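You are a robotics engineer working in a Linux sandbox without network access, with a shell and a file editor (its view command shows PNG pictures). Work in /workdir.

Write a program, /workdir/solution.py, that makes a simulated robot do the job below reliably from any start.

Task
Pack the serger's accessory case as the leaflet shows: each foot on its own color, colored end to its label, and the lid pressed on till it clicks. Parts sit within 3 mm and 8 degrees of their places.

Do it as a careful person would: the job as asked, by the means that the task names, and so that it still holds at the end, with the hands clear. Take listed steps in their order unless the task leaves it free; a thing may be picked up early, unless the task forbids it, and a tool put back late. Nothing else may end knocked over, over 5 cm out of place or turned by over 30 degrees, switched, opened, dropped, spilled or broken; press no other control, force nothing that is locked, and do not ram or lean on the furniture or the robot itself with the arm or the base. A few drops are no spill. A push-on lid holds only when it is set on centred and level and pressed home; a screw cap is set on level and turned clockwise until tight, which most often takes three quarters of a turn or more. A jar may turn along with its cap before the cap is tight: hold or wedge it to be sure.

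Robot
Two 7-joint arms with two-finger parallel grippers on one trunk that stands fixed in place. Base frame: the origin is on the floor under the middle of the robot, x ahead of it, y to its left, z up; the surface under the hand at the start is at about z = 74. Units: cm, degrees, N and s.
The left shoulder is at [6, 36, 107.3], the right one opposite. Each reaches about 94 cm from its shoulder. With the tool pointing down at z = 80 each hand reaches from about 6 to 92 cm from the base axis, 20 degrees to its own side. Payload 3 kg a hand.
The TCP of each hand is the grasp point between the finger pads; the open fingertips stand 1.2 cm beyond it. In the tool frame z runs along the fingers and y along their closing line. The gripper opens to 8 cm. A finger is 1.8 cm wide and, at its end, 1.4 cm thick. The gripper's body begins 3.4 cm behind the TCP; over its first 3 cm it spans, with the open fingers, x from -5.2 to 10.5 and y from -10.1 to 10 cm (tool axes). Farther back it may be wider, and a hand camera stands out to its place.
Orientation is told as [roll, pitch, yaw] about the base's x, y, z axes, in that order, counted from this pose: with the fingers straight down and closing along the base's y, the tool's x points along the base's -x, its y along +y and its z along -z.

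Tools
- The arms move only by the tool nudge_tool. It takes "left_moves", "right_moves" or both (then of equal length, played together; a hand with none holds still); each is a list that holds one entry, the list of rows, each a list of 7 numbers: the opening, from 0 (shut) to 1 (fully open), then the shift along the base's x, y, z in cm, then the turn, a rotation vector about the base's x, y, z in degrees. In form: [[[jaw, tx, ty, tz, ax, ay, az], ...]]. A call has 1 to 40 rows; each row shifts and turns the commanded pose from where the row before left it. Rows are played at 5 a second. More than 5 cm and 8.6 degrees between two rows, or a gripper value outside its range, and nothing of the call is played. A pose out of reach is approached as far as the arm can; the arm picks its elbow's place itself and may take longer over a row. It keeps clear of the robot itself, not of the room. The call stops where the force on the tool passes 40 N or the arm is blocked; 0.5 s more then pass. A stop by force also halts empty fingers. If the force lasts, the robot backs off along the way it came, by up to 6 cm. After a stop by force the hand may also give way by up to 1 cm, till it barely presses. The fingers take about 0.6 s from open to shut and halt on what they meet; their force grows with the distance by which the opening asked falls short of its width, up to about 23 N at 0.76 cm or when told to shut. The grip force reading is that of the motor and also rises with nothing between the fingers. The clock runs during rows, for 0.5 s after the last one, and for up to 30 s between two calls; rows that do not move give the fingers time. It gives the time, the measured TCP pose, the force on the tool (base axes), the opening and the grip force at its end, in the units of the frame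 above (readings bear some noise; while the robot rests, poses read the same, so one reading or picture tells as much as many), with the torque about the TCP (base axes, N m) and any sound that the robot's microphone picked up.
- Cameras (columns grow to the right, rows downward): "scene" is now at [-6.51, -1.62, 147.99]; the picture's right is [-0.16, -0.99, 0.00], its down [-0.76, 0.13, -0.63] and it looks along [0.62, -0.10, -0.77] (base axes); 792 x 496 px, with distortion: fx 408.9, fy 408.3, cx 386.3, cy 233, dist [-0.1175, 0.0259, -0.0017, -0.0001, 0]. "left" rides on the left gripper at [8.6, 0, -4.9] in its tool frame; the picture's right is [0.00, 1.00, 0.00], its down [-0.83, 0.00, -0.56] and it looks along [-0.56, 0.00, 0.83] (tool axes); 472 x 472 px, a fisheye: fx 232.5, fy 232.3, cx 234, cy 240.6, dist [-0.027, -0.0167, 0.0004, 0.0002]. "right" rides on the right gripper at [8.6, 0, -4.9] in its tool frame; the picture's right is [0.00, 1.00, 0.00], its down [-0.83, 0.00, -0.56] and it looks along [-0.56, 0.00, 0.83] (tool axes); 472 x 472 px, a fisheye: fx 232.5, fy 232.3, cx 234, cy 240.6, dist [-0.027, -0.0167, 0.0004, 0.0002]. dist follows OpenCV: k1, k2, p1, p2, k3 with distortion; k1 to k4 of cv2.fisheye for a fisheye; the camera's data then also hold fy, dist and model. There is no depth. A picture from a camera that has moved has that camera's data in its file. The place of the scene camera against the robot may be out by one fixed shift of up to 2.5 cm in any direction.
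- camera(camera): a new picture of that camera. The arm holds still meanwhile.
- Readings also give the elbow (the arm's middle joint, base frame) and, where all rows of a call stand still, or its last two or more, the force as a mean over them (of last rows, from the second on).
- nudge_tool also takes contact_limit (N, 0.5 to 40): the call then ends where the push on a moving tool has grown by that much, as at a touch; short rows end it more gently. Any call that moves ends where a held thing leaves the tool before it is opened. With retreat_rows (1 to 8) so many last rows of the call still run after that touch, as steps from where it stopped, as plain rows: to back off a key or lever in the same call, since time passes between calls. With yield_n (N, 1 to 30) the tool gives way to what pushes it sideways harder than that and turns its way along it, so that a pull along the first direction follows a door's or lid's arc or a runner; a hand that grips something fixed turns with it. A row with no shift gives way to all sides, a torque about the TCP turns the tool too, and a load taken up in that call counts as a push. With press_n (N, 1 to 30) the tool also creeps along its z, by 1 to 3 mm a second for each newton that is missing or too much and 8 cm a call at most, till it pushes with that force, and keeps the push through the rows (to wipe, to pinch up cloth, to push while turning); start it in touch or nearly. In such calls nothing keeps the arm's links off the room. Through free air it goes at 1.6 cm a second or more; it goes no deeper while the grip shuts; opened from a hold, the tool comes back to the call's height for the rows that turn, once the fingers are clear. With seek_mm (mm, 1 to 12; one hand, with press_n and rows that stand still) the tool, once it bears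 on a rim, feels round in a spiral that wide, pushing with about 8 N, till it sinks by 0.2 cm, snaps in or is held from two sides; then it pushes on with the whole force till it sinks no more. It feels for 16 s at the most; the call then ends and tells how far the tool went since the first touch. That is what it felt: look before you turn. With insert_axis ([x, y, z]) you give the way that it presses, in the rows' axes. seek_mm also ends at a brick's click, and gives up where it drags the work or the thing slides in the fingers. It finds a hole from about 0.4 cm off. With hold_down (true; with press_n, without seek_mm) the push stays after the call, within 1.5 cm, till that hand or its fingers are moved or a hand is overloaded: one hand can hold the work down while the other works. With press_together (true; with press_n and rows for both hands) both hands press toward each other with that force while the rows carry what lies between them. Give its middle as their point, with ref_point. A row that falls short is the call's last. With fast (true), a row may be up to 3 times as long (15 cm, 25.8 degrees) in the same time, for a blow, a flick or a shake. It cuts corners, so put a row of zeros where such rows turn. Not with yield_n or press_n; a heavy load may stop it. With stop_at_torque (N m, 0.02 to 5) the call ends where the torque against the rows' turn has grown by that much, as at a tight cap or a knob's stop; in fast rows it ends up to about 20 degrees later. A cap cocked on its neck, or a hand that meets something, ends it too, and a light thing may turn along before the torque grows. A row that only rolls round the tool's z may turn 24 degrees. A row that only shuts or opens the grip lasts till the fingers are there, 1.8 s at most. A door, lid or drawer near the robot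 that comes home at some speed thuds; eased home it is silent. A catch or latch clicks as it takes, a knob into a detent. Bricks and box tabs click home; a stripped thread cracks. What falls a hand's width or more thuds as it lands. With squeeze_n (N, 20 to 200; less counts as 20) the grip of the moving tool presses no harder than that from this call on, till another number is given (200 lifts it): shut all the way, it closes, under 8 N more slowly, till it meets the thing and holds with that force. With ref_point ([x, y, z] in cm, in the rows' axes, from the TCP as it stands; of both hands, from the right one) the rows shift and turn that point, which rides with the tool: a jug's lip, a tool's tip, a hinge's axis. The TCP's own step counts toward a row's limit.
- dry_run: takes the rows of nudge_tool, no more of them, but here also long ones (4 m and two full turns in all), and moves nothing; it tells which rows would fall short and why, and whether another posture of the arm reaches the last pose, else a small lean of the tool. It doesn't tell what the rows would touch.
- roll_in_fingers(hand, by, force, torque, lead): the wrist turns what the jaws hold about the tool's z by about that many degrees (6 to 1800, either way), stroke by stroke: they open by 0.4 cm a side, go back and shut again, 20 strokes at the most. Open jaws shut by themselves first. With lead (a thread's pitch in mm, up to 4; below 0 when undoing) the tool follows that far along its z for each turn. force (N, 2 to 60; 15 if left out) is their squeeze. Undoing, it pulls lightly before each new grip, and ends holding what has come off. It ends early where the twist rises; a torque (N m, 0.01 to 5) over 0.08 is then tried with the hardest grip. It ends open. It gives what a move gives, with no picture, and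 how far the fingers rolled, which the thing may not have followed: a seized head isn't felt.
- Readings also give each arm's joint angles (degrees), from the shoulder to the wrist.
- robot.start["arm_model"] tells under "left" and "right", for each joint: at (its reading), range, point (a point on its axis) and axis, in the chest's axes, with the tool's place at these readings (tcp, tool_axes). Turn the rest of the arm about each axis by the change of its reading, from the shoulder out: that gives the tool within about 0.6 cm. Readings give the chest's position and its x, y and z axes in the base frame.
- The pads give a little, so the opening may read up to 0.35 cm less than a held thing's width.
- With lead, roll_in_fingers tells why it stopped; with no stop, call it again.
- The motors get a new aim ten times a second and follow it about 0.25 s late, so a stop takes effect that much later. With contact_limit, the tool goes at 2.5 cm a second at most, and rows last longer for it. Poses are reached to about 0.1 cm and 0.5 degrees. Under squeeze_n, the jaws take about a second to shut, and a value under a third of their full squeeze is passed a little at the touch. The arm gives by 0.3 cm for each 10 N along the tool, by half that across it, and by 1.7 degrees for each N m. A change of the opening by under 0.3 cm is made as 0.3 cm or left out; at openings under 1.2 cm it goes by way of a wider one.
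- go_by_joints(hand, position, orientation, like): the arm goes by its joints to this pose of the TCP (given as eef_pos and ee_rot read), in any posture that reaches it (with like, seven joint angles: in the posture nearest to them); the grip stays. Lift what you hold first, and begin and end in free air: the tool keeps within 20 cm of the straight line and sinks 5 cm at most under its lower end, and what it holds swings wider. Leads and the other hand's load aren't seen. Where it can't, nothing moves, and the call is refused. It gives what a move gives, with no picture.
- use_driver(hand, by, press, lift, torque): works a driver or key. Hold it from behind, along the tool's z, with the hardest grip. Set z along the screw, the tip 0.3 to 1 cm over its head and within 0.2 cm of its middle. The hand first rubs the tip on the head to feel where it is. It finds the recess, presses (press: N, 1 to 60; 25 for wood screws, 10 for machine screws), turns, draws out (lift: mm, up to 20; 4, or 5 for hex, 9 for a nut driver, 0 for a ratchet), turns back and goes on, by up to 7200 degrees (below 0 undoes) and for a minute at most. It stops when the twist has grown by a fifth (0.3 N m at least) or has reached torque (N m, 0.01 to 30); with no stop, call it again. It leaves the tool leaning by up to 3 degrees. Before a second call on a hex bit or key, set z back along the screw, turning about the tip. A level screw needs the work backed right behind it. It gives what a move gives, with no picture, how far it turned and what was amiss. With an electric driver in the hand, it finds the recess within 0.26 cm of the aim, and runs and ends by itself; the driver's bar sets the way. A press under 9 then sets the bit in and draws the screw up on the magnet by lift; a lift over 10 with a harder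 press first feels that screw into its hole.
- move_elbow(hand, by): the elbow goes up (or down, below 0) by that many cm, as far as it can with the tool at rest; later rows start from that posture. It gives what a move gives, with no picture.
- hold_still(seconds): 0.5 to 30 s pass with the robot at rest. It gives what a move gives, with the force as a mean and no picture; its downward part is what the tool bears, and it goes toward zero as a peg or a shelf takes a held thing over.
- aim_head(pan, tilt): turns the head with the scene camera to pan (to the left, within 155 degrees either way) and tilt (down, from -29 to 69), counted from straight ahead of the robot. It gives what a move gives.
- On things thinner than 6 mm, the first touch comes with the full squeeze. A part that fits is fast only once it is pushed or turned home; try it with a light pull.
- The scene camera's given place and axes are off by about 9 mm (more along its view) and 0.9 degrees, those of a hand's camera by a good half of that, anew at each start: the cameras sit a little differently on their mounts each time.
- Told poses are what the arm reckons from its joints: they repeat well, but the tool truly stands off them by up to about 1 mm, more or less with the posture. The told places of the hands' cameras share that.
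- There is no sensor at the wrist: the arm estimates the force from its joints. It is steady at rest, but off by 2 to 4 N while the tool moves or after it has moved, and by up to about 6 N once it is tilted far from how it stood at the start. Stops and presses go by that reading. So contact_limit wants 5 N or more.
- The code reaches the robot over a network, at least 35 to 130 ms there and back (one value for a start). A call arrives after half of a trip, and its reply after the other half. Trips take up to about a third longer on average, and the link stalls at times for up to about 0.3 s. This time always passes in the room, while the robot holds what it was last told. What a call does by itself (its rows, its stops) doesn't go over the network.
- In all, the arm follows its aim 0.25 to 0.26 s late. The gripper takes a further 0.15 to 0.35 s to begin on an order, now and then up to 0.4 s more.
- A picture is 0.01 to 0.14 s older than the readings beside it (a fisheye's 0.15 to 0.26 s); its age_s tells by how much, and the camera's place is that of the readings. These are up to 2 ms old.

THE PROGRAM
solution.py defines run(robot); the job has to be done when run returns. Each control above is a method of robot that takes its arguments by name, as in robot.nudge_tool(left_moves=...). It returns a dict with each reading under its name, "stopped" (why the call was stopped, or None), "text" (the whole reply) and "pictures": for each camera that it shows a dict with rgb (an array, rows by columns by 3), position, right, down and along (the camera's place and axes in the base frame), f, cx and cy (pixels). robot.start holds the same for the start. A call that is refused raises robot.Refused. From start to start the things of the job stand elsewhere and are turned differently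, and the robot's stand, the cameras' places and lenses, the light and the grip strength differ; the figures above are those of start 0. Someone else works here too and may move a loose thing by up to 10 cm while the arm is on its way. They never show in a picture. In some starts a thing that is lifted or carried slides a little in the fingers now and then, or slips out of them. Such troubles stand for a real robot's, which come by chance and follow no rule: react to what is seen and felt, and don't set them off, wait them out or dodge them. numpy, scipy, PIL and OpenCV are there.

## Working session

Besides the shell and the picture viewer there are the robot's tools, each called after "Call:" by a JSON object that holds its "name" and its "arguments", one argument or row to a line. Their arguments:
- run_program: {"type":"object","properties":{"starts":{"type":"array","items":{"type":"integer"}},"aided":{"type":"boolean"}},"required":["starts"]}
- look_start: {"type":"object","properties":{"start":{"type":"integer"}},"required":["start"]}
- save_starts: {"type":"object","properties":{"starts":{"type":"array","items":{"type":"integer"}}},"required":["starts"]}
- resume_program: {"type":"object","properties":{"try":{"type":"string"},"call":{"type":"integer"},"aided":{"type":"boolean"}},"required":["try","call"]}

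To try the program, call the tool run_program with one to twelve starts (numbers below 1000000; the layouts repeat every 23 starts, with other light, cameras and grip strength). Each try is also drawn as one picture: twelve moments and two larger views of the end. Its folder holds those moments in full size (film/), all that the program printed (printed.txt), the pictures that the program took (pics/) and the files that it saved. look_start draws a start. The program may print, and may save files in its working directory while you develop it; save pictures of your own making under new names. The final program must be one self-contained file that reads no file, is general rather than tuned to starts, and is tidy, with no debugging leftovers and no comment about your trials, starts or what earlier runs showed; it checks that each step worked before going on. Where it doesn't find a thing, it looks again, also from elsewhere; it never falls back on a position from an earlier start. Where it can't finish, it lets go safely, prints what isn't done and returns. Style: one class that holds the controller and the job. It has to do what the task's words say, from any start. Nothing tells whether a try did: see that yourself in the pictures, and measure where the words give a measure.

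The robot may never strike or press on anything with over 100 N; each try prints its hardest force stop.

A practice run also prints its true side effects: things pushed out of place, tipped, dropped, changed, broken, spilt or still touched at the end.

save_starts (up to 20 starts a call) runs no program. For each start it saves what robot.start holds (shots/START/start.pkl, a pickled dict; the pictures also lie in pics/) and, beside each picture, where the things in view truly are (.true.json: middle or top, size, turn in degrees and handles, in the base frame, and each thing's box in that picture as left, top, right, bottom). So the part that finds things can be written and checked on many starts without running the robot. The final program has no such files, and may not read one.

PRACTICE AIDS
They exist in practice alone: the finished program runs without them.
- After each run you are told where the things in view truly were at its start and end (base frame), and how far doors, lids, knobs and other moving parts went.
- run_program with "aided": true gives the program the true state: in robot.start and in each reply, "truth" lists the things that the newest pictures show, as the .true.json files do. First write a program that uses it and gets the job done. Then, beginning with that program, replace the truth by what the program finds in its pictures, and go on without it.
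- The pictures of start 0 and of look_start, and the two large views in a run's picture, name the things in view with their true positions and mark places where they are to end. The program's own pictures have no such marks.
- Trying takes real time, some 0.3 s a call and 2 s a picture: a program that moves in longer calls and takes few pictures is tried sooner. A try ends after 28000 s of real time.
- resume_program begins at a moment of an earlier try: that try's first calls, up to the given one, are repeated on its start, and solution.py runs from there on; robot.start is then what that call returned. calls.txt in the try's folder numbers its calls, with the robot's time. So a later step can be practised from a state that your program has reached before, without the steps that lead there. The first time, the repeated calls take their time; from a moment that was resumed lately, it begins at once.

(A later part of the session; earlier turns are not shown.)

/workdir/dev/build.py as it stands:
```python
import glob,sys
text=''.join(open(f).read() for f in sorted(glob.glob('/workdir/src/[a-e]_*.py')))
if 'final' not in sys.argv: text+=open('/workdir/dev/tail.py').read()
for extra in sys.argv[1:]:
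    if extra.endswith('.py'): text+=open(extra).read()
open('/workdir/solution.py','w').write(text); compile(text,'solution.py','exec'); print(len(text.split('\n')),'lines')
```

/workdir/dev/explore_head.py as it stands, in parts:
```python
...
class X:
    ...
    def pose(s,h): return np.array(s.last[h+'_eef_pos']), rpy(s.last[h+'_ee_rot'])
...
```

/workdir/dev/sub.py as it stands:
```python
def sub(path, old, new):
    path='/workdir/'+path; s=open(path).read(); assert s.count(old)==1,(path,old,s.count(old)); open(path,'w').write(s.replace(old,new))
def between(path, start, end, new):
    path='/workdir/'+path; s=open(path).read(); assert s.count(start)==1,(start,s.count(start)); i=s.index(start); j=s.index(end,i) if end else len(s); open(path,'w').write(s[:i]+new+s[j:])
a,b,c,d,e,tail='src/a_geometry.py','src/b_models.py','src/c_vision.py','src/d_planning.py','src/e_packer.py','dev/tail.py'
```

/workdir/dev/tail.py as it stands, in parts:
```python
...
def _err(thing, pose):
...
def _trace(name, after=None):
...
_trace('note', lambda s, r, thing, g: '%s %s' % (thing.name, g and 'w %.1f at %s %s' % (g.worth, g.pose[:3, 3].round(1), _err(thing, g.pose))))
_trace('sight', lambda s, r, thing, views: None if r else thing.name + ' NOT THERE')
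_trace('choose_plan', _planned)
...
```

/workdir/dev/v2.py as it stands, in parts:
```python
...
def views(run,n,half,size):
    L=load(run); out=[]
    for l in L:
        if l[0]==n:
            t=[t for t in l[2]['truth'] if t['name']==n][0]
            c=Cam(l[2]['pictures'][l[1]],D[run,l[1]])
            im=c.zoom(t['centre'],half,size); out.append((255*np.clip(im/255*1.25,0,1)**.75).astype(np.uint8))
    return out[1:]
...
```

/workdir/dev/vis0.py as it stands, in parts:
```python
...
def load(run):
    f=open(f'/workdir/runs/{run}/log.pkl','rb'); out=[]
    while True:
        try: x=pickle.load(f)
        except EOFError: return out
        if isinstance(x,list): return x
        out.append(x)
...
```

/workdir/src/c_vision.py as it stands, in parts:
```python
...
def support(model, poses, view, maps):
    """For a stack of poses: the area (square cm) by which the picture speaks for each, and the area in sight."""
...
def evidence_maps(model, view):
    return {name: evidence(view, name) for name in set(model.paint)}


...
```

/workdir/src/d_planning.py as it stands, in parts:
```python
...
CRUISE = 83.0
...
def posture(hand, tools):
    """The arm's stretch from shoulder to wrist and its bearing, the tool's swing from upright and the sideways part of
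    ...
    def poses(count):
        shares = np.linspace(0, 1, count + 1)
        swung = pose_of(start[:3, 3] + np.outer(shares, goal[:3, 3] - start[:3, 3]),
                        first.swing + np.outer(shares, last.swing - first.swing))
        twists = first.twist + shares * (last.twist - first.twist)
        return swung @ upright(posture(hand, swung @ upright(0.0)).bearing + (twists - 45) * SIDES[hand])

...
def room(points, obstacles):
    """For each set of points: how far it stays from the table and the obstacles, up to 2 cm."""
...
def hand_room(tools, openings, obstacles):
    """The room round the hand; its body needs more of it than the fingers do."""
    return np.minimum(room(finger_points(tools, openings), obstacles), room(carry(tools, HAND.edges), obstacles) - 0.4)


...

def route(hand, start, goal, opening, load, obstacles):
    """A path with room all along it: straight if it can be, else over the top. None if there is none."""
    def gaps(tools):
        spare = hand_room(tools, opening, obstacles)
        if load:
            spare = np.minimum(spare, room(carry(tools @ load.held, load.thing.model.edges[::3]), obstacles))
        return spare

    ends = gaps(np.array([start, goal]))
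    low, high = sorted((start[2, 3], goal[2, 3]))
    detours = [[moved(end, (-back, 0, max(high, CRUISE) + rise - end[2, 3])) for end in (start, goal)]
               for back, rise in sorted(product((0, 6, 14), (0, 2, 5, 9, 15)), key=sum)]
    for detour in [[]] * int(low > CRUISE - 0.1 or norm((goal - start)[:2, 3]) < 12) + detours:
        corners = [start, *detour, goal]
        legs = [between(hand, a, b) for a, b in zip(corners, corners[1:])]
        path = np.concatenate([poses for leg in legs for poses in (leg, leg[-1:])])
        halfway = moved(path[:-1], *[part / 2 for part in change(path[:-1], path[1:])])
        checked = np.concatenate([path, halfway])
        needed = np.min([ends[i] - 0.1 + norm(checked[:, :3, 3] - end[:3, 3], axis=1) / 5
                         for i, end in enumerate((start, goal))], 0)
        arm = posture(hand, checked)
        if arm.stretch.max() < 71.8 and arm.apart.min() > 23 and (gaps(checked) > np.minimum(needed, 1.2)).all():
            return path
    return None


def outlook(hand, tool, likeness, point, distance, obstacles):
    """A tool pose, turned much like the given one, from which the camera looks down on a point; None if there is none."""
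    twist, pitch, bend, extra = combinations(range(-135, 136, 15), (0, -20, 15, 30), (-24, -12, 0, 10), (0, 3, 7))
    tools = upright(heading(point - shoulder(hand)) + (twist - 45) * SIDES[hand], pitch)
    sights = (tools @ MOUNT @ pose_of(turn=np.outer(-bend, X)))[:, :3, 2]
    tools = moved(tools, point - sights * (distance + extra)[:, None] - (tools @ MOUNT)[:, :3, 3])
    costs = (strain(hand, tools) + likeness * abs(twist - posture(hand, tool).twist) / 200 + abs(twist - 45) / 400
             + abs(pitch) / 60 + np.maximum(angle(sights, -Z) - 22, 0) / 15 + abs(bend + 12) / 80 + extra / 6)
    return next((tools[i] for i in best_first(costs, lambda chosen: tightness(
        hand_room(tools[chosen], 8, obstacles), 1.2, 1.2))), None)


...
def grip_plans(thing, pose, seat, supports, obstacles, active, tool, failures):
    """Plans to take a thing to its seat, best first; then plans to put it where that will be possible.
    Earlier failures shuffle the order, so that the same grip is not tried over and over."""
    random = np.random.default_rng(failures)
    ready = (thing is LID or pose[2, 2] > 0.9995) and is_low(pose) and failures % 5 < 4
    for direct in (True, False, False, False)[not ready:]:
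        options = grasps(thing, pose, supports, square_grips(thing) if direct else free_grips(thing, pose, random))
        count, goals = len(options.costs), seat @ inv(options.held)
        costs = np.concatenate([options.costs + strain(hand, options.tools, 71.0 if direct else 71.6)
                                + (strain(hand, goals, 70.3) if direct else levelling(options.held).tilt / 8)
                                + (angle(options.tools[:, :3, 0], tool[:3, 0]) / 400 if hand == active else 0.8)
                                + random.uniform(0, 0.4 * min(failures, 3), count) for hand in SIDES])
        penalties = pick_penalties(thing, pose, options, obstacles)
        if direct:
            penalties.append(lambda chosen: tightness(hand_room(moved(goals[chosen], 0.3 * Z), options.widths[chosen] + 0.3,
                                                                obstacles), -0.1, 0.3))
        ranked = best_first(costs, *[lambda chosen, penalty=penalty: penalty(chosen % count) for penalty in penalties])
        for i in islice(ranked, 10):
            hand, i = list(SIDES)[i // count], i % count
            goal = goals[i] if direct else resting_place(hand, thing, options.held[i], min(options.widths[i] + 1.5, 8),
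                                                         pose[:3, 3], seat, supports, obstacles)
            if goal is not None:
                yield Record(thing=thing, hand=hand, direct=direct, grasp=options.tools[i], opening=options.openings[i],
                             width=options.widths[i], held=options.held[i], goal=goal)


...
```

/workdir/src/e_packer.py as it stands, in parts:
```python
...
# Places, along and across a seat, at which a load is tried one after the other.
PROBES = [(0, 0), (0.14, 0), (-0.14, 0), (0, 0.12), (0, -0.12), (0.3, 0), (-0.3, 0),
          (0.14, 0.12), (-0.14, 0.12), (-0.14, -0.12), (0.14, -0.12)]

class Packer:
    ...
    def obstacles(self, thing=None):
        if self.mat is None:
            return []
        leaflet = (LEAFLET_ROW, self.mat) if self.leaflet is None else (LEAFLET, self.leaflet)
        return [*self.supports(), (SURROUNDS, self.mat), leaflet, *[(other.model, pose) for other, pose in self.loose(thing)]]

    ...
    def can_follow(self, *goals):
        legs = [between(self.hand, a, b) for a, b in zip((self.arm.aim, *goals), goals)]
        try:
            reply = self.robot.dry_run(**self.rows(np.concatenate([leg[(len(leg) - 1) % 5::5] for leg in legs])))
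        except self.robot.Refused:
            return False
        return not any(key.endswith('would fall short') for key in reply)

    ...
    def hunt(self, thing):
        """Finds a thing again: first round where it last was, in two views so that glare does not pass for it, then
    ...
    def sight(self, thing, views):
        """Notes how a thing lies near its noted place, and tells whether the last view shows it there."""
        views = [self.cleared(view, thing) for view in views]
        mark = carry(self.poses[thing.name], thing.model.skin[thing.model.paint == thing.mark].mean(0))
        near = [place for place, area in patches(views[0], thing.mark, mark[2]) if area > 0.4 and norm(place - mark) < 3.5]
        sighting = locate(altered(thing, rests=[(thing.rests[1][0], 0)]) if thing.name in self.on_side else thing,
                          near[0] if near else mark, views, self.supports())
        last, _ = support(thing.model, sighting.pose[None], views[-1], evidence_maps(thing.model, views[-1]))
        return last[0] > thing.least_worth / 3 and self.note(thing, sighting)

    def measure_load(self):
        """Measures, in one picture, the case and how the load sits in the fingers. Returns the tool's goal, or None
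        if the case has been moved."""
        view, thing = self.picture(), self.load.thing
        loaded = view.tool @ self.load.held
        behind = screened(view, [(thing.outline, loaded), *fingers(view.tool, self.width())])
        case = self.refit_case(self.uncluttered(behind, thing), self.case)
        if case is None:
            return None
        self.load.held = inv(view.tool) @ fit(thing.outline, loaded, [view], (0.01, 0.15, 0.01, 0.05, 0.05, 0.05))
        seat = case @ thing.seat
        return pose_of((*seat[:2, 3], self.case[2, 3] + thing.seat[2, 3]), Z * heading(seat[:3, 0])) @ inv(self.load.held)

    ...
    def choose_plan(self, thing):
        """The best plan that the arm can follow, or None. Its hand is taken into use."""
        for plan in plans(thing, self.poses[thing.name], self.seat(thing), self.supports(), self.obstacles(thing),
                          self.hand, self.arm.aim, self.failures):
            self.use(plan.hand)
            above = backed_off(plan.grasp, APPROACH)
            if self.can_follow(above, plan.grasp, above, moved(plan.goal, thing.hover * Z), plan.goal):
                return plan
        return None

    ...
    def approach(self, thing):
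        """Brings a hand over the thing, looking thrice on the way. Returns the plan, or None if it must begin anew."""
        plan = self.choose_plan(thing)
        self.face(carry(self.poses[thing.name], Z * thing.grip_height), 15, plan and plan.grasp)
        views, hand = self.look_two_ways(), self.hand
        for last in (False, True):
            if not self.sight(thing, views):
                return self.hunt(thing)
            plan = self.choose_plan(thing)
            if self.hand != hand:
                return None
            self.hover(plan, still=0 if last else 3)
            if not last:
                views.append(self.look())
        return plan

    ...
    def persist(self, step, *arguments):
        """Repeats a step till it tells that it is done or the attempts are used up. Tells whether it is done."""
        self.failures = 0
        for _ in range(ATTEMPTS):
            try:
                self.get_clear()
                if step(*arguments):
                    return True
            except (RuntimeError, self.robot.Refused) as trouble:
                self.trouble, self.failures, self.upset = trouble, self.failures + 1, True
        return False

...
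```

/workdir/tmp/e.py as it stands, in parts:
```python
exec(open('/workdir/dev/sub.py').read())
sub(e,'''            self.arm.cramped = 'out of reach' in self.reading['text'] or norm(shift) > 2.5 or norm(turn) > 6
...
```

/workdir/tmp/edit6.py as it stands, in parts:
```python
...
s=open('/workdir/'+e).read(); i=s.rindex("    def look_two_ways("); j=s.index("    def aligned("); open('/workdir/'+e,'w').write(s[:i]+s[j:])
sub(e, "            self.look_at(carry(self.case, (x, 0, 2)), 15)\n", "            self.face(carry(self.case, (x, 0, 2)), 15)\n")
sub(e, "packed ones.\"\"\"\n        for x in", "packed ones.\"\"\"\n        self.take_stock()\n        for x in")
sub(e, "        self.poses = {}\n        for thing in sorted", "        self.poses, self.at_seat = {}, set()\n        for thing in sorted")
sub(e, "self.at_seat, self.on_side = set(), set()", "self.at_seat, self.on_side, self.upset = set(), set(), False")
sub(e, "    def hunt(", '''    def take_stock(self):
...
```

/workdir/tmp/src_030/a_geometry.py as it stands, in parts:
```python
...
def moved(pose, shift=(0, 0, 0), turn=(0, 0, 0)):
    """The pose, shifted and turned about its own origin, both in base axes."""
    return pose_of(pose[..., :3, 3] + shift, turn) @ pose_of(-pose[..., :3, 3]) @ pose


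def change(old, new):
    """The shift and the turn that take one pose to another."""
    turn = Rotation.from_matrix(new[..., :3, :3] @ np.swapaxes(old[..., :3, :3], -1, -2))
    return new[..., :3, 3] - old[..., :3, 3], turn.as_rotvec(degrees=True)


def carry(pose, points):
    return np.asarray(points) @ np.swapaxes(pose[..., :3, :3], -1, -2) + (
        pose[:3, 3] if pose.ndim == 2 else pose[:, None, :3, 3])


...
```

```bash
cd /workdir && cat > tmp/nt3.py <<'EOF'
import pickle,numpy as np
R=pickle.load(open('/workdir/tmp/nt2.pkl','rb'))
print('absent')
for run,call,name,n,off,w,sup,sh in R:
    if off>1.0: print(run[4:],call,name,n,'off %.1f w %.1f'%(off,w),' '.join('%.1f/%.0f'%tuple(s) for s in sup),np.round(sh,2))
print('present, weak')
for run,call,name,n,off,w,sup,sh in R:
    lw={'lid':18,'needle inserter':2.5,'looper brush':2.5}.get(name,1.2)
    if off<=1.0 and (sup[-1][0]<lw/3 or w<lw*1.1): print(run[4:],call,name,n,'off %.1f w %.1f'%(off,w),' '.join('%.1f/%.0f'%tuple(s) for s in sup),np.round(sh,2))
EOF
python3 tmp/nt3.py
```

```text
absent
start77 235 ruffle foot 2 off 14.6 w -2.3 -3.6/6 -0.6/2 [0.12 0.08]
start77 288 ruffle foot 2 off 14.5 w -2.3 -3.6/6 -0.6/2 [0.09 0.06]
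start81 269 ruffle foot 2 off 9.5 w -4.4 -2.1/3 -3.1/6 [0.12 0.13]
start87 95 elastic foot 3 off 9.0 w 1.3 4.9/8 5.3/9 -6.0/9 [0.6  0.44 0.21]
present, weak
start81 70 piping foot 3 off 0.2 w 1.1 1.5/9 2.6/7 -0.3/9 [0.47 0.34 0.3 ]
start81 82 piping foot 3 off 0.2 w 1.7 2.7/9 3.1/7 -0.4/9 [0.5  0.35 0.36]
start81 94 piping foot 3 off 0.1 w 1.8 3.6/8 2.0/8 -0.3/9 [0.49 0.5  0.39]
start81 106 piping foot 3 off 0.2 w 1.3 2.4/9 2.3/7 0.0/7 [0.31 0.24 0.3 ]
start81 118 piping foot 3 off 0.1 w 2.1 3.7/8 2.5/9 0.4/9 [0.52 0.51 0.42]
start81 130 piping foot 3 off 0.1 w 1.8 4.0/8 2.2/8 -0.5/9 [0.43 0.47 0.41]
start86 183 cording foot 3 off 0.3 w 2.4 2.5/9 3.7/7 0.1/9 [0.51 0.35 0.25]
start86 443 looper brush 2 off 0.3 w 2.7 0.1/12 4.9/16 [0.31 0.24]
start86 446 looper brush 3 off 0.2 w 1.2 1.0/13 3.8/17 -0.3/12 [0.67 0.18 0.46]
start86 455 looper brush 2 off 0.3 w 2.4 0.1/12 4.4/16 [0.31 0.18]
start86 467 looper brush 3 off 0.2 w 2.7 3.2/13 3.4/17 0.6/12 [0.67 0.18 0.55]
start86 476 looper brush 2 off 0.3 w 1.9 -0.1/12 4.4/16 [0.26 0.2 ]
start86 488 looper brush 3 off 0.2 w 2.3 0.6/13 3.5/17 0.9/12 [0.67 0.13 0.46]
start86 497 looper brush 2 off 0.2 w 2.6 1.9/13 3.4/17 [0.66 0.17]
start86 500 looper brush 3 off 0.3 w 1.6 1.1/12 4.0/17 0.7/12 [0.46 0.28 0.36]
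start86 512 looper brush 3 off 0.2 w 2.8 3.0/13 3.1/17 0.5/12 [0.66 0.14 0.42]
start86 524 looper brush 3 off 0.2 w 1.7 2.5/13 3.5/17 1.0/12 [0.67 0.18 0.55]
start86 536 looper brush 3 off 0.2 w 3.6 4.3/13 3.6/17 0.4/12 [0.66 0.16 0.42]
start91 285 blind hem foot 2 off 0.1 w 1.2 1.1/10 0.6/9 [0.48 0.31]
start91 295 blind hem foot 2 off 0.1 w 1.4 1.6/10 0.1/9 [0.49 0.38]
start91 305 blind hem foot 2 off 0.1 w 1.0 1.2/10 -0.4/9 [0.47 0.34]
start91 315 blind hem foot 2 off 0.0 w 1.0 1.5/10 -0.8/9 [0.5 0.3]
start91 325 blind hem foot 2 off 0.1 w 0.9 1.2/10 -0.0/9 [0.47 0.36]
start91 335 blind hem foot 2 off 0.1 w 0.7 1.4/10 -0.8/9 [0.47 0.32]
start91 345 blind hem foot 2 off 0.1 w 1.1 1.5/10 -0.3/9 [0.49 0.33]
start91 362 blind hem foot 2 off 0.1 w 1.2 1.7/10 -0.3/9 [0.53 0.31]
start91 372 blind hem foot 2 off 0.1 w 1.2 1.7/10 -0.2/9 [0.55 0.31]
start91 382 blind hem foot 2 off 0.0 w 1.5 1.8/10 0.2/9 [0.53 0.31]
```

```bash
cd /workdir && cat tmp/far1.py; grep -n "TROUBLE" runs/030_start*/trace.txt | sed 's/.*TROUBLE/TROUBLE/' | sort | uniq -c; grep -n "way is blocked" -B3 runs/030_start78/trace.txt | cut -c1-200 | head -40
```

```text
exec(open('/workdir/dev/vis1.py').read())
for run,call,name,fails in (('030_start78',143,'cording foot',0),('030_start83',265,'thimble',2),('030_start83',281,'thimble',4)):
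    L=load(run); e=[l for l in L if l['call']==call][0]; nxt=[l for l in L if l['call']>call][0]
    p=packer(e); p.poses=dict(nxt['poses']); th=THINGS[name]; tool=fullview(e).tool; hand=e['hand']
    print(run,'tool',tool[:3,3],'tw',posture(hand,tool).twist,'leaflet',p.leaflet[:3,3],heading(p.leaflet[:3,0]),'thing',p.poses[name][:3,3])
    for pl in islice(plans(th,p.poses[name],p.seat(th),p.supports(),p.obstacles(th),hand,tool,fails),3):
        goal=backed_off(pl.grasp,APPROACH); obs=p.obstacles(); a=posture(hand,goal)
        print(' plan',goal[:3,3],'str %.1f tw %.0f'%(a.stretch,a.twist),'gap',hand_room(goal[None],pl.opening,obs),'route',route(hand,tool,goal,pl.opening,None,obs) is not None)
        for back,rise in ((0,0),(6,0),(14,0),(14,9)):
            high=max(tool[2,3],goal[2,3]); corners=[tool]+[moved(end,(-back,0,max(high,CRUISE)+rise-end[2,3])) for end in (tool,goal)]+[goal]
            print('   ',back,rise,[(round(float(hand_room(l,pl.opening,obs).min()),2),round(float(posture(hand,l).stretch.max()),1)) for l in [between(hand,a,b) for a,b in zip(corners,corners[1:])]])
# reach against pitch
for pitch in (0,20,30,45,50,55,60):
    r=np.arange(70,110,.1); T=upright(180+0*r,pitch)@pose_of((0.9,0,-1.22)); T=moved(T,np.c_[6+r,36+0*r,75.4+0*r]); a=posture('left',T)
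    ok=a.stretch<71.6; print(pitch,'reach %.1f'%r[ok].max(),'tw',a.twist[0].round(),'bend',a.bend[ok][-1].round(),'room',hand_room(T[:1],0,[]))
     51 TROUBLE in approach: there is no way to grip it
      8 TROUBLE in calibrate_camera: the views of the case do not agree
      1 TROUBLE in glide: it slipped from the fingers
      5 TROUBLE in lower_into_seat: it does not go into its place
      1 TROUBLE in pick: the fingers met something
      3 TROUBLE in travel: it slipped from the fingers
    310 TROUBLE in travel: the way is blocked
61- 138   257s l choose_plan RELOC ax1 skew 0 pitch 32 roll 0 open 3.0/1.8 str 71.1 tw -154 -> [64. 20.] pitch 32 tw -74 (0.8s)
62- 143   273s l note cording foot w 4.6 at [90.6 15.4 74. ] err [-0.06 -0.02 -0.04] dyaw -0.6 tilt 0.0/0 (0.0s)
63- 144   273s l choose_plan RELOC ax1 skew 1 pitch 35 roll 0 open 4.2/1.8 str 70.9 tw -154 -> [64. 24.] pitch 35 tw -98 (0.8s)
64: 144   273s l TROUBLE in travel: the way is blocked
--
67- 147   280s l choose_plan RELOC ax1 skew 2 pitch 30 roll 0 open 3.1/1.8 str 71.4 tw -155 -> [64. 20.] pitch 30 tw -75 (0.8s)
68- 152   304s l note cording foot w 4.7 at [90.6 15.4 74. ] err [-0.07  0.   -0.03] dyaw -0.6 tilt 0.0/0 (0.0s)
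69- 153   304s l choose_plan RELOC ax1 skew 2 pitch 30 roll 0 open 3.1/1.8 str 71.4 tw -155 -> [64. 20.] pitch 30 tw -75 (0.8s)
70: 153   304s l TROUBLE in travel: the way is blocked
--
85- 182   380s l choose_plan RELOC ax1 skew 1 pitch 34 roll -0 open 4.2/1.8 str 70.8 tw -154 -> [64. 24.] pitch 34 tw -98 (0.8s)
86- 187   399s l note cording foot w 4.7 at [90.7 15.5 74. ] err [-0.07  0.02 -0.04] dyaw -0.5 tilt 0.0/0 (0.0s)
87- 188   399s l choose_plan RELOC ax1 skew 2 pitch 32 roll -0 open 4.4/1.8 str 71.1 tw -156 -> [64. 20.] pitch 32 tw -74 (0.8s)
88: 188   399s l TROUBLE in travel: the way is blocked
--
91- 191   406s l choose_plan RELOC ax1 skew 1 pitch 35 roll 0 open 4.3/1.8 str 70.5 tw -152 -> [64. 24.] pitch 35 tw -98 (0.8s)
92- 196   429s l note cording foot w 4.7 at [90.6 15.5 74. ] err [-0.08  0.04 -0.03] dyaw -0.5 tilt 0.0/0 (0.0s)
93- 197   429s l choose_plan RELOC ax1 skew 1 pitch 35 roll 0 open 4.3/1.8 str 70.5 tw -152 -> [64. 24.] pitch 35 tw -98 (0.8s)
94: 197   429s l TROUBLE in travel: the way is blocked
--
97- 200   436s l choose_plan RELOC ax1 skew 1 pitch 34 roll 0 open 4.2/1.8 str 70.8 tw -155 -> [64. 24.] pitch 34 tw -98 (0.8s)
98- 205   460s l note cording foot w 4.7 at [90.6 15.5 74. ] err [-0.09  0.03 -0.03] dyaw -0.6 tilt 0.0/0 (0.0s)
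99- 206   460s l choose_plan RELOC ax1 skew 1 pitch 34 roll 0 open 4.2/1.8 str 70.8 tw -155 -> [64. 24.] pitch 34 tw -98 (0.8s)
100: 206   460s l TROUBLE in travel: the way is blocked
--
115- 235   538s l choose_plan RELOC ax1 skew 0 pitch 36 roll -0 open 4.2/1.8 str 70.8 tw -155 -> [64. 24.] pitch 36 tw -98 (0.8s)
116- 240   556s l note cording foot w 4.8 at [90.6 15.5 74. ] err [-0.09  0.06 -0.03] dyaw -0.5 tilt 0.0/0 (0.0s)
117- 241   556s l choose_plan RELOC ax1 skew 0 pitch 34 roll -0 open 4.5/1.8 str 70.7 tw -153 -> [64. 24.] pitch 34 tw -98 (0.8s)
118: 241   556s l TROUBLE in travel: the way is blocked
--
121- 244   563s l choose_plan RELOC ax1 skew 1 pitch 34 roll 1 open 3.0/1.8 str 70.7 tw -153 -> [64. 24.] pitch 34 tw -98 (0.8s)
122- 249   586s l note cording foot w 4.7 at [90.7 15.5 74. ] err [-0.05  0.05 -0.04] dyaw -0.6 tilt 0.0/0 (0.0s)
123- 250   586s l choose_plan RELOC ax1 skew 1 pitch 34 roll 1 open 3.0/1.8 str 70.8 tw -153 -> [64. 24.] pitch 34 tw -98 (0.9s)
124: 250   586s l TROUBLE in travel: the way is blocked
--
127- 253   593s l choose_plan RELOC ax1 skew 2 pitch 33 roll -0 open 3.3/1.8 str 70.9 tw -155 -> [64. 24.] pitch 33 tw -99 (0.8s)
128- 258   617s l note cording foot w 4.7 at [90.7 15.5 74. ] err [-0.08  0.05 -0.03] dyaw -0.6 tilt 0.0/0 (0.0s)
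129- 259   617s l choose_plan RELOC ax1 skew 2 pitch 33 roll -0 open 3.3/1.8 str 70.9 tw -155 -> [64. 24.] pitch 33 tw -99 (0.8s)
130: 259   617s l TROUBLE in travel: the way is blocked
--
```

```bash
cd /workdir && cat > tmp/ed1.py <<'EOF'
exec(open('/workdir/dev/sub.py').read())
between(d,'def route(','def outlook(','''def route(hand, start, goal, opening, load, obstacles):
    """A path with room all along it: straight if it can be, else over the top. If it can, it gains room quickly as it
    leaves a tight end; at least it loses none. None if there is no such path."""
    def gaps(tools):
        spare = hand_room(tools, opening, obstacles)
        if load:
            spare = np.minimum(spare, room(carry(tools @ load.held, load.thing.model.edges[::3]), obstacles))
        return spare

    ends, tight = np.array([start, goal]), None
    low, high = sorted(ends[:, 2, 3])
    detours = [[moved(end, (-back, 0, max(high, CRUISE) + rise - end[2, 3])) for end in ends]
               for back, rise in sorted(product((0, 6, 14), (0, 2, 5, 9, 15)), key=sum)]
    for detour in [[]] * int(low > CRUISE - 0.1 or norm((goal - start)[:2, 3]) < 12) + detours:
        corners = [start, *detour, goal]
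        legs = [between(hand, a, b) for a, b in zip(corners, corners[1:])]
        path = np.concatenate([poses for leg in legs for poses in (leg, leg[-1:])])
        checked = np.concatenate([path, moved(path[:-1], *[part / 2 for part in change(path[:-1], path[1:])])])
        arm, distances = posture(hand, checked), norm(checked[:, None, :3, 3] - ends[:, :3, 3], axis=-1)
        if arm.stretch.max() < 71.8 and arm.apart.min() > 23:
            spare, least = gaps(checked), gaps(ends) - 0.1
            if (spare > np.minimum((least + distances / 5).min(1), 1.2)).all():
                return path
            if tight is None and (spare > np.minimum((least + distances / 40).min(1), 0.6)).all():
                tight = path
    return tight


''')
sub(d,'''    for direct in (True, False, False, False)[not ready:]:''','''    for direct in [True] * int(ready) + [False] * 8:''')
sub(e,'''PROBES = [(0, 0), (0.14, 0), (-0.14, 0), (0, 0.12), (0, -0.12), (0.3, 0), (-0.3, 0),
          (0.14, 0.12), (-0.14, 0.12), (-0.14, -0.12), (0.14, -0.12)]''','''PROBES = [(0, 0), (0.14, 0), (-0.14, 0), (0, 0.12), (0, -0.12), (0.3, 0), (-0.3, 0), (0, 0.24), (0, -0.24),
          (0.2, 0.15), (-0.2, 0.15), (-0.2, -0.15), (0.2, -0.15)]''')
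between(e,'''        last, _ = support(thing.model, sighting.pose[None], views[-1]''','''    def measure_load''','''        worths = [support(thing.model, sighting.pose[None], view, evidence_maps(thing.model, view))[0] for view in views]
        there = max(worths) > thing.least_worth / 2 and worths[-1] > thing.least_worth / 2 - 2
        if there:
            self.poses[thing.name] = sighting.pose
        return there

''')
sub(e,'''        """Notes how a thing lies near its noted place, and tells whether the last view shows it there."""''','''        """Notes how a thing lies near its noted place, and tells whether it is still there: one view has to speak for it,
        and the last one, in which the hand's shadow dulls its colours, not clearly against it."""''')
sub(e,'''            if not self.sight(thing, views):
                return self.hunt(thing)''','''            if not self.sight(thing, views):
                self.failures += 1
                return self.hunt(thing)''')
sub(e,'''            if self.can_follow(above, plan.grasp, above, moved(plan.goal, thing.hover * Z), plan.goal):
                return plan''','''            if (route(self.hand, self.arm.aim, above, plan.opening, None, self.obstacles()) is not None
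                    and self.can_follow(above, plan.grasp, above, moved(plan.goal, thing.hover * Z), plan.goal)):
                return plan''')
sub(e,'''except (RuntimeError, self.robot.Refused) as trouble''','''except (RuntimeError, ValueError, self.robot.Refused) as trouble''')
sub(tail,'''_trace('sight', lambda s, r, thing, views: None if r else thing.name + ' NOT THERE')''','''_trace('sight', lambda s, r, thing, views: '%s at %s %s' % (thing.name, s.poses[thing.name][:3, 3].round(1), _err(thing, s.poses[thing.name])) if r else thing.name + ' NOT THERE')''')
EOF
python3 tmp/ed1.py && OMP_NUM_THREADS=1 python3 tmp/far1.py | head -40
```

```text
030_start78 tool [82.39  15.286 82.724] tw 147.6408740134341 leaflet [ 85.469 -11.149  73.985] 0.14465917509789425 thing [90.638 15.418 73.995]
 plan [90.532 15.504 80.831] str 69.7 tw -154 gap [0.794] route True
    0 0 [(1.6, 69.2), (-1.27, 69.3), (0.79, 69.7)]
    6 0 [(1.6, 66.2), (1.6, 63.6), (0.79, 69.7)]
    14 0 [(1.6, 65.8), (1.6, 56.0), (0.79, 69.7)]
    14 9 [(1.6, 65.6), (1.6, 55.4), (0.79, 69.7)]
 plan [90.502 16.107 80.843] str 69.2 tw -154 gap [1.371] route True
    0 0 [(1.6, 69.2), (-0.88, 69.1), (1.37, 69.2)]
    6 0 [(1.6, 66.2), (1.6, 63.2), (1.37, 69.2)]
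    14 0 [(1.6, 65.8), (1.6, 55.5), (1.37, 69.2)]
    14 9 [(1.6, 65.6), (1.6, 55.4), (1.37, 69.2)]
 plan [90.529 15.503 80.837] str 69.7 tw -155 gap [0.725] route True
    0 0 [(1.6, 69.2), (-1.16, 69.3), (0.72, 69.7)]
    6 0 [(1.6, 66.2), (1.6, 63.6), (0.72, 69.7)]
    14 0 [(1.6, 65.8), (1.6, 56.0), (0.72, 69.7)]
    14 9 [(1.6, 65.6), (1.6, 55.4), (0.72, 69.7)]
030_start83 tool [82.011 26.147 82.742] tw 147.63491331349042 leaflet [85.003  1.608 73.967] 2.1778215850836258 thing [90.651 27.628 74.001]
 plan [90.281 27.454 81.147] str 69.6 tw -8 gap [0.507] route True
    0 0 [(1.6, 66.7), (-2.16, 69.4), (0.51, 69.6)]
    6 0 [(1.6, 63.7), (1.57, 63.4), (0.51, 69.6)]
    14 0 [(1.6, 63.2), (1.6, 55.5), (0.51, 69.6)]
    14 9 [(1.6, 63.1), (1.6, 54.8), (0.51, 69.6)]
 plan [90.059 27.296 81.079] str 69.7 tw -9 gap [0.349] route True
    0 0 [(1.6, 66.7), (-2.26, 69.4), (0.35, 69.7)]
    6 0 [(1.6, 63.7), (1.6, 63.5), (0.35, 69.7)]
    14 0 [(1.6, 63.2), (1.6, 55.6), (0.35, 69.7)]
    14 9 [(1.6, 63.1), (1.6, 54.9), (0.35, 69.7)]
 plan [89.755 27.279 81.198] str 69.6 tw -20 gap [0.298] route True
    0 0 [(1.6, 66.7), (-2.07, 69.4), (0.3, 69.6)]
    6 0 [(1.6, 63.7), (1.6, 63.5), (0.3, 69.6)]
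    14 0 [(1.6, 63.2), (1.6, 55.5), (0.3, 69.6)]
    14 9 [(1.6, 63.1), (1.6, 54.9), (0.3, 69.6)]
030_start83 tool [82.469 26.193 82.753] tw 147.79931123047857 leaflet [85.003  1.608 73.967] 2.1778215850836258 thing [90.681 27.608 74.002]
 plan [89.984 27.245 81.05 ] str 70.3 tw -11 gap [0.393] route True
    0 0 [(1.5, 67.1), (-2.33, 70.1), (0.39, 70.3)]
    6 0 [(1.6, 64.2), (1.24, 64.1), (0.39, 70.3)]
    14 0 [(1.6, 63.7), (1.6, 56.2), (0.39, 70.3)]
    14 9 [(1.6, 63.5), (1.6, 55.6), (0.39, 70.3)]
 plan [87.679 26.806 81.104] str 70.0 tw -29 gap [0.733] route True
    0 0 [(1.5, 67.1), (-1.9, 69.7), (0.73, 70.0)]
```

```bash
cd /workdir && python3 dev/build.py final && awk '{ if (length($0)>120) c++; if (length($0)>m) m=length($0)} END {print c, m}' solution.py && cat > dev/unused.py <<'EOF'
import ast,collections,re
src=open('/workdir/solution.py').read(); t=ast.parse(src)
names=collections.Counter(re.findall(r'[A-Za-z_]\w*',src))
for n in ast.walk(t):
    if isinstance(n,(ast.FunctionDef,ast.ClassDef)) and names[n.name]<2: print('unused def',n.name)
    if isinstance(n,ast.FunctionDef):
        used={x.id for x in ast.walk(n) if isinstance(x,ast.Name) and isinstance(x.ctx,ast.Load)}
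        for a in n.args.args:
            if a.arg not in used and a.arg!='self': print('unused arg',n.name,a.arg)
        for x in ast.walk(n):
            if isinstance(x,ast.Name) and isinstance(x.ctx,ast.Store) and x.id not in used and x.id!='_': print('unused local',n.name,x.id)
        if n.end_lineno-n.lineno>28: print('long',n.name,n.end_lineno-n.lineno)
    if isinstance(n,ast.keyword) and n.arg and names[n.arg]<2: print('kw once',n.arg)
for n in t.body:
    if isinstance(n,ast.Assign):
        for x in ast.walk(n.targets[0]):
            if isinstance(x,ast.Name) and names[x.id]<2: print('unused const',x.id)
EOF
python3 dev/unused.py; grep -h "      ! " runs/03*/trace.txt runs/02*/trace.txt | sed 's/^ *! [0-9]* //' | cut -c1-70 | sed 's/[0-9.]\+/N/g' | sort | uniq -c | sort -rn | head -20; python3 -c "import pyflakes" ; python3 -c "import pycodestyle"
```

```text
1580 lines
33 128
long grasps 31
long resting_place 30
unused def run
unused def __init__
kw once maxsize
kw once return_inverse
kw once reverse
kw once default
kw once endpoint
kw once orientation
    300  None ['left hand out of reach, approached as far as the arm can: row 
     25  snap []
     21  None ['right hand out of reach, approached as far as the arm can: row
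     19 stopped in row N (left hand): the held thing left the tool; the comman
      5 stopped in row N (left hand): the held thing left the tool; the comma
      3 stopped in row N (right hand): the held thing left the tool; the comma
      1  thud []Traceback (most recent call last):
  File "<string>", line 1, in <module>
    import pyflakes
ModuleNotFoundError: No module named 'pyflakes'
Traceback (most recent call last):
  File "<string>", line 1, in <module>
    import pycodestyle
ModuleNotFoundError: No module named 'pycodestyle'
```

```bash
cd /workdir && awk '{ if (length($0)>120) print FILENAME":"FNR": "$0 }' src/*.py
```

```text
src/b_models.py:13:              *[box('white', (x - 1.71, x + 1.71), (-6.78, -5.56), (1.99, 2)) for x in FOOT_PLACES.values()], spacing=0.4)
src/b_models.py:56:     part('thimble', THIMBLE, 'brass', (8.53, 1.85, 1.5), 90, grips=(0,), spins=range(0, 360, 30), rests=[(0, 0), (96, -0.25)],
src/b_models.py:66: FINGER = shape(box('black', 0.9, (0, 1.4), (-0.5, 1.22)), slab('steel', (1.1, (2.0, 3.3), -2.2), (0.9, (0.3, 1.4), -0.5)),
src/b_models.py:72: LID = part('lid', shape(box('clear', 12.15, 7.55, (0, 3.6)), KNOB, spacing=0.5), 'knob', (0, 0, 1.2), outline=shape(KNOB),
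src/b_models.py:79:                      box('bare', (0, 5), (-25, -22), (-0.01, 0)), box('bare', (0, 5), (22, 25), (-0.01, 0)), spacing=0.6)
src/b_models.py:90:     parts = [(material, carry(THINGS[name].seat, rings)) for name in names for material, rings in THINGS[name].model.solids]
src/c_vision.py:186:         starts = settled(model, moved(starts, np.outer(carry(starts, mark[None])[:, 0, 2] - place[2], sight / sight[2])),
src/c_vision.py:249:                   weights=np.minimum(2 * peak / (profile.mean((1, 2)) + 0.01), 1) * np.where((outline | seam)[keep], 1, 0.6))
src/c_vision.py:262:         step = step - np.linalg.solve(weighted @ slopes.T + np.diag(spread ** -2.0), weighted @ gaps + step / spread ** 2)
src/c_vision.py:311:     return np.minimum(2.5 * edges.weights, 1) @ np.exp(-(edge_gaps(edges, pose, view) / 0.9) ** 2) / (len(edges.weights) + 3)
src/c_vision.py:340:         return norm(view.camera[:3, 3] - place) + norm(pixel - view.centre) / 20 + 100 * (sample(view.usable, pixel)[0] == 0)
src/c_vision.py:365:     Tells the best pose, whether the pictures show the part distinctly there, and whether that pose is the seated one."""
src/c_vision.py:370:     poses = [fit(crown, seat @ start, views, (0.2, 0.2, 0.15, 5, 3, 3), reaches=(4, 3, 2, 2)) for start in [np.eye(4), *starts]]
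src/d_planning.py:29:     slope = np.arcsin(unit(wrist)[..., 2:]) - np.arccos(np.minimum(stretch / 78.6 + 6.07 / stretch, 1))[..., None] - 0.21
src/d_planning.py:133:     """A tool pose, turned much like the given one, from which the camera looks down on a point; None if there is none."""
src/d_planning.py:148:     costs = strain(hand, tools) + abs(abs(turn) - 90) / 25 + back / 3 + tightness(hand_room(tools, 8, obstacles), 1.2, 1.2)
src/d_planning.py:176:                   costs=(abs(pitch) / 60 + abs(along - thing.grips[0]) / 4 + 0.5 / play + abs(skew) / 25 + abs(roll) / 30
src/d_planning.py:181:     """For each grip: the tool's pose, its opening, and the thing's pose in the fingers once they have turned it square."""
src/d_planning.py:226:     """Costs for a lack of room on the way down to a grasp, and for what the fingers and the thing sweep as they close."""
src/d_planning.py:239:         return np.where(np.min([room(finger_points(options.tools[chosen], each), obstacles) for each in openings], 0) < 0,
src/d_planning.py:246:     """A tool pose that sets a held thing down as upright as it can, on a free level place from which it can be seated."""
src/d_planning.py:292:             penalties.append(lambda chosen: tightness(hand_room(moved(goals[chosen], 0.3 * Z), options.widths[chosen] + 0.3,
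src/d_planning.py:314:     costs = norm(pose[:3, 3] + shifts - shoulder(hand), axis=1) + abs(length - 10) / 5 + 2 * abs(np.sin(np.radians(way)))
src/e_packer.py:11: SURVEY = [(15, -30), (-3, -30), (-24, -30), (-24, -8), (15, -8), (15, 14), (15, 38), (-3, 38), (-24, 38), (-24, 14), (-3, 14)]
src/e_packer.py:67:         return [*self.supports(), (SURROUNDS, self.mat), leaflet, *[(other.model, pose) for other, pose in self.loose(thing)]]
src/e_packer.py:165:         """Turns a camera on a point. It does so from a pose like the grasp, if one is given, so that the camera's errors
src/e_packer.py:275:         everywhere. A part that is nowhere to be seen can only be in its own pocket, where its colour does not stand out."""
src/e_packer.py:289:         """Notes how a thing lies near its noted place, and tells whether it is still there: one view has to speak for it,
src/e_packer.py:293:         near = [place for place, area in patches(views[0], thing.mark, mark[2]) if area > 0.4 and norm(place - mark) < 3.5]
src/e_packer.py:296:         worths = [support(thing.model, sighting.pose[None], view, evidence_maps(thing.model, view))[0] for view in views]
src/e_packer.py:313:         return pose_of((*seat[:2, 3], self.case[2, 3] + thing.seat[2, 3]), Z * heading(seat[:3, 0])) @ inv(self.load.held)
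src/e_packer.py:462:         """Feels lightly whether the load enters its seat. If so, presses it to the floor, and the lid on till it clicks.
src/e_packer.py:571:         print(f'Not done: {", ".join(missing)} (last trouble: {self.trouble}).' if missing else 'The case is packed and shut.')
```

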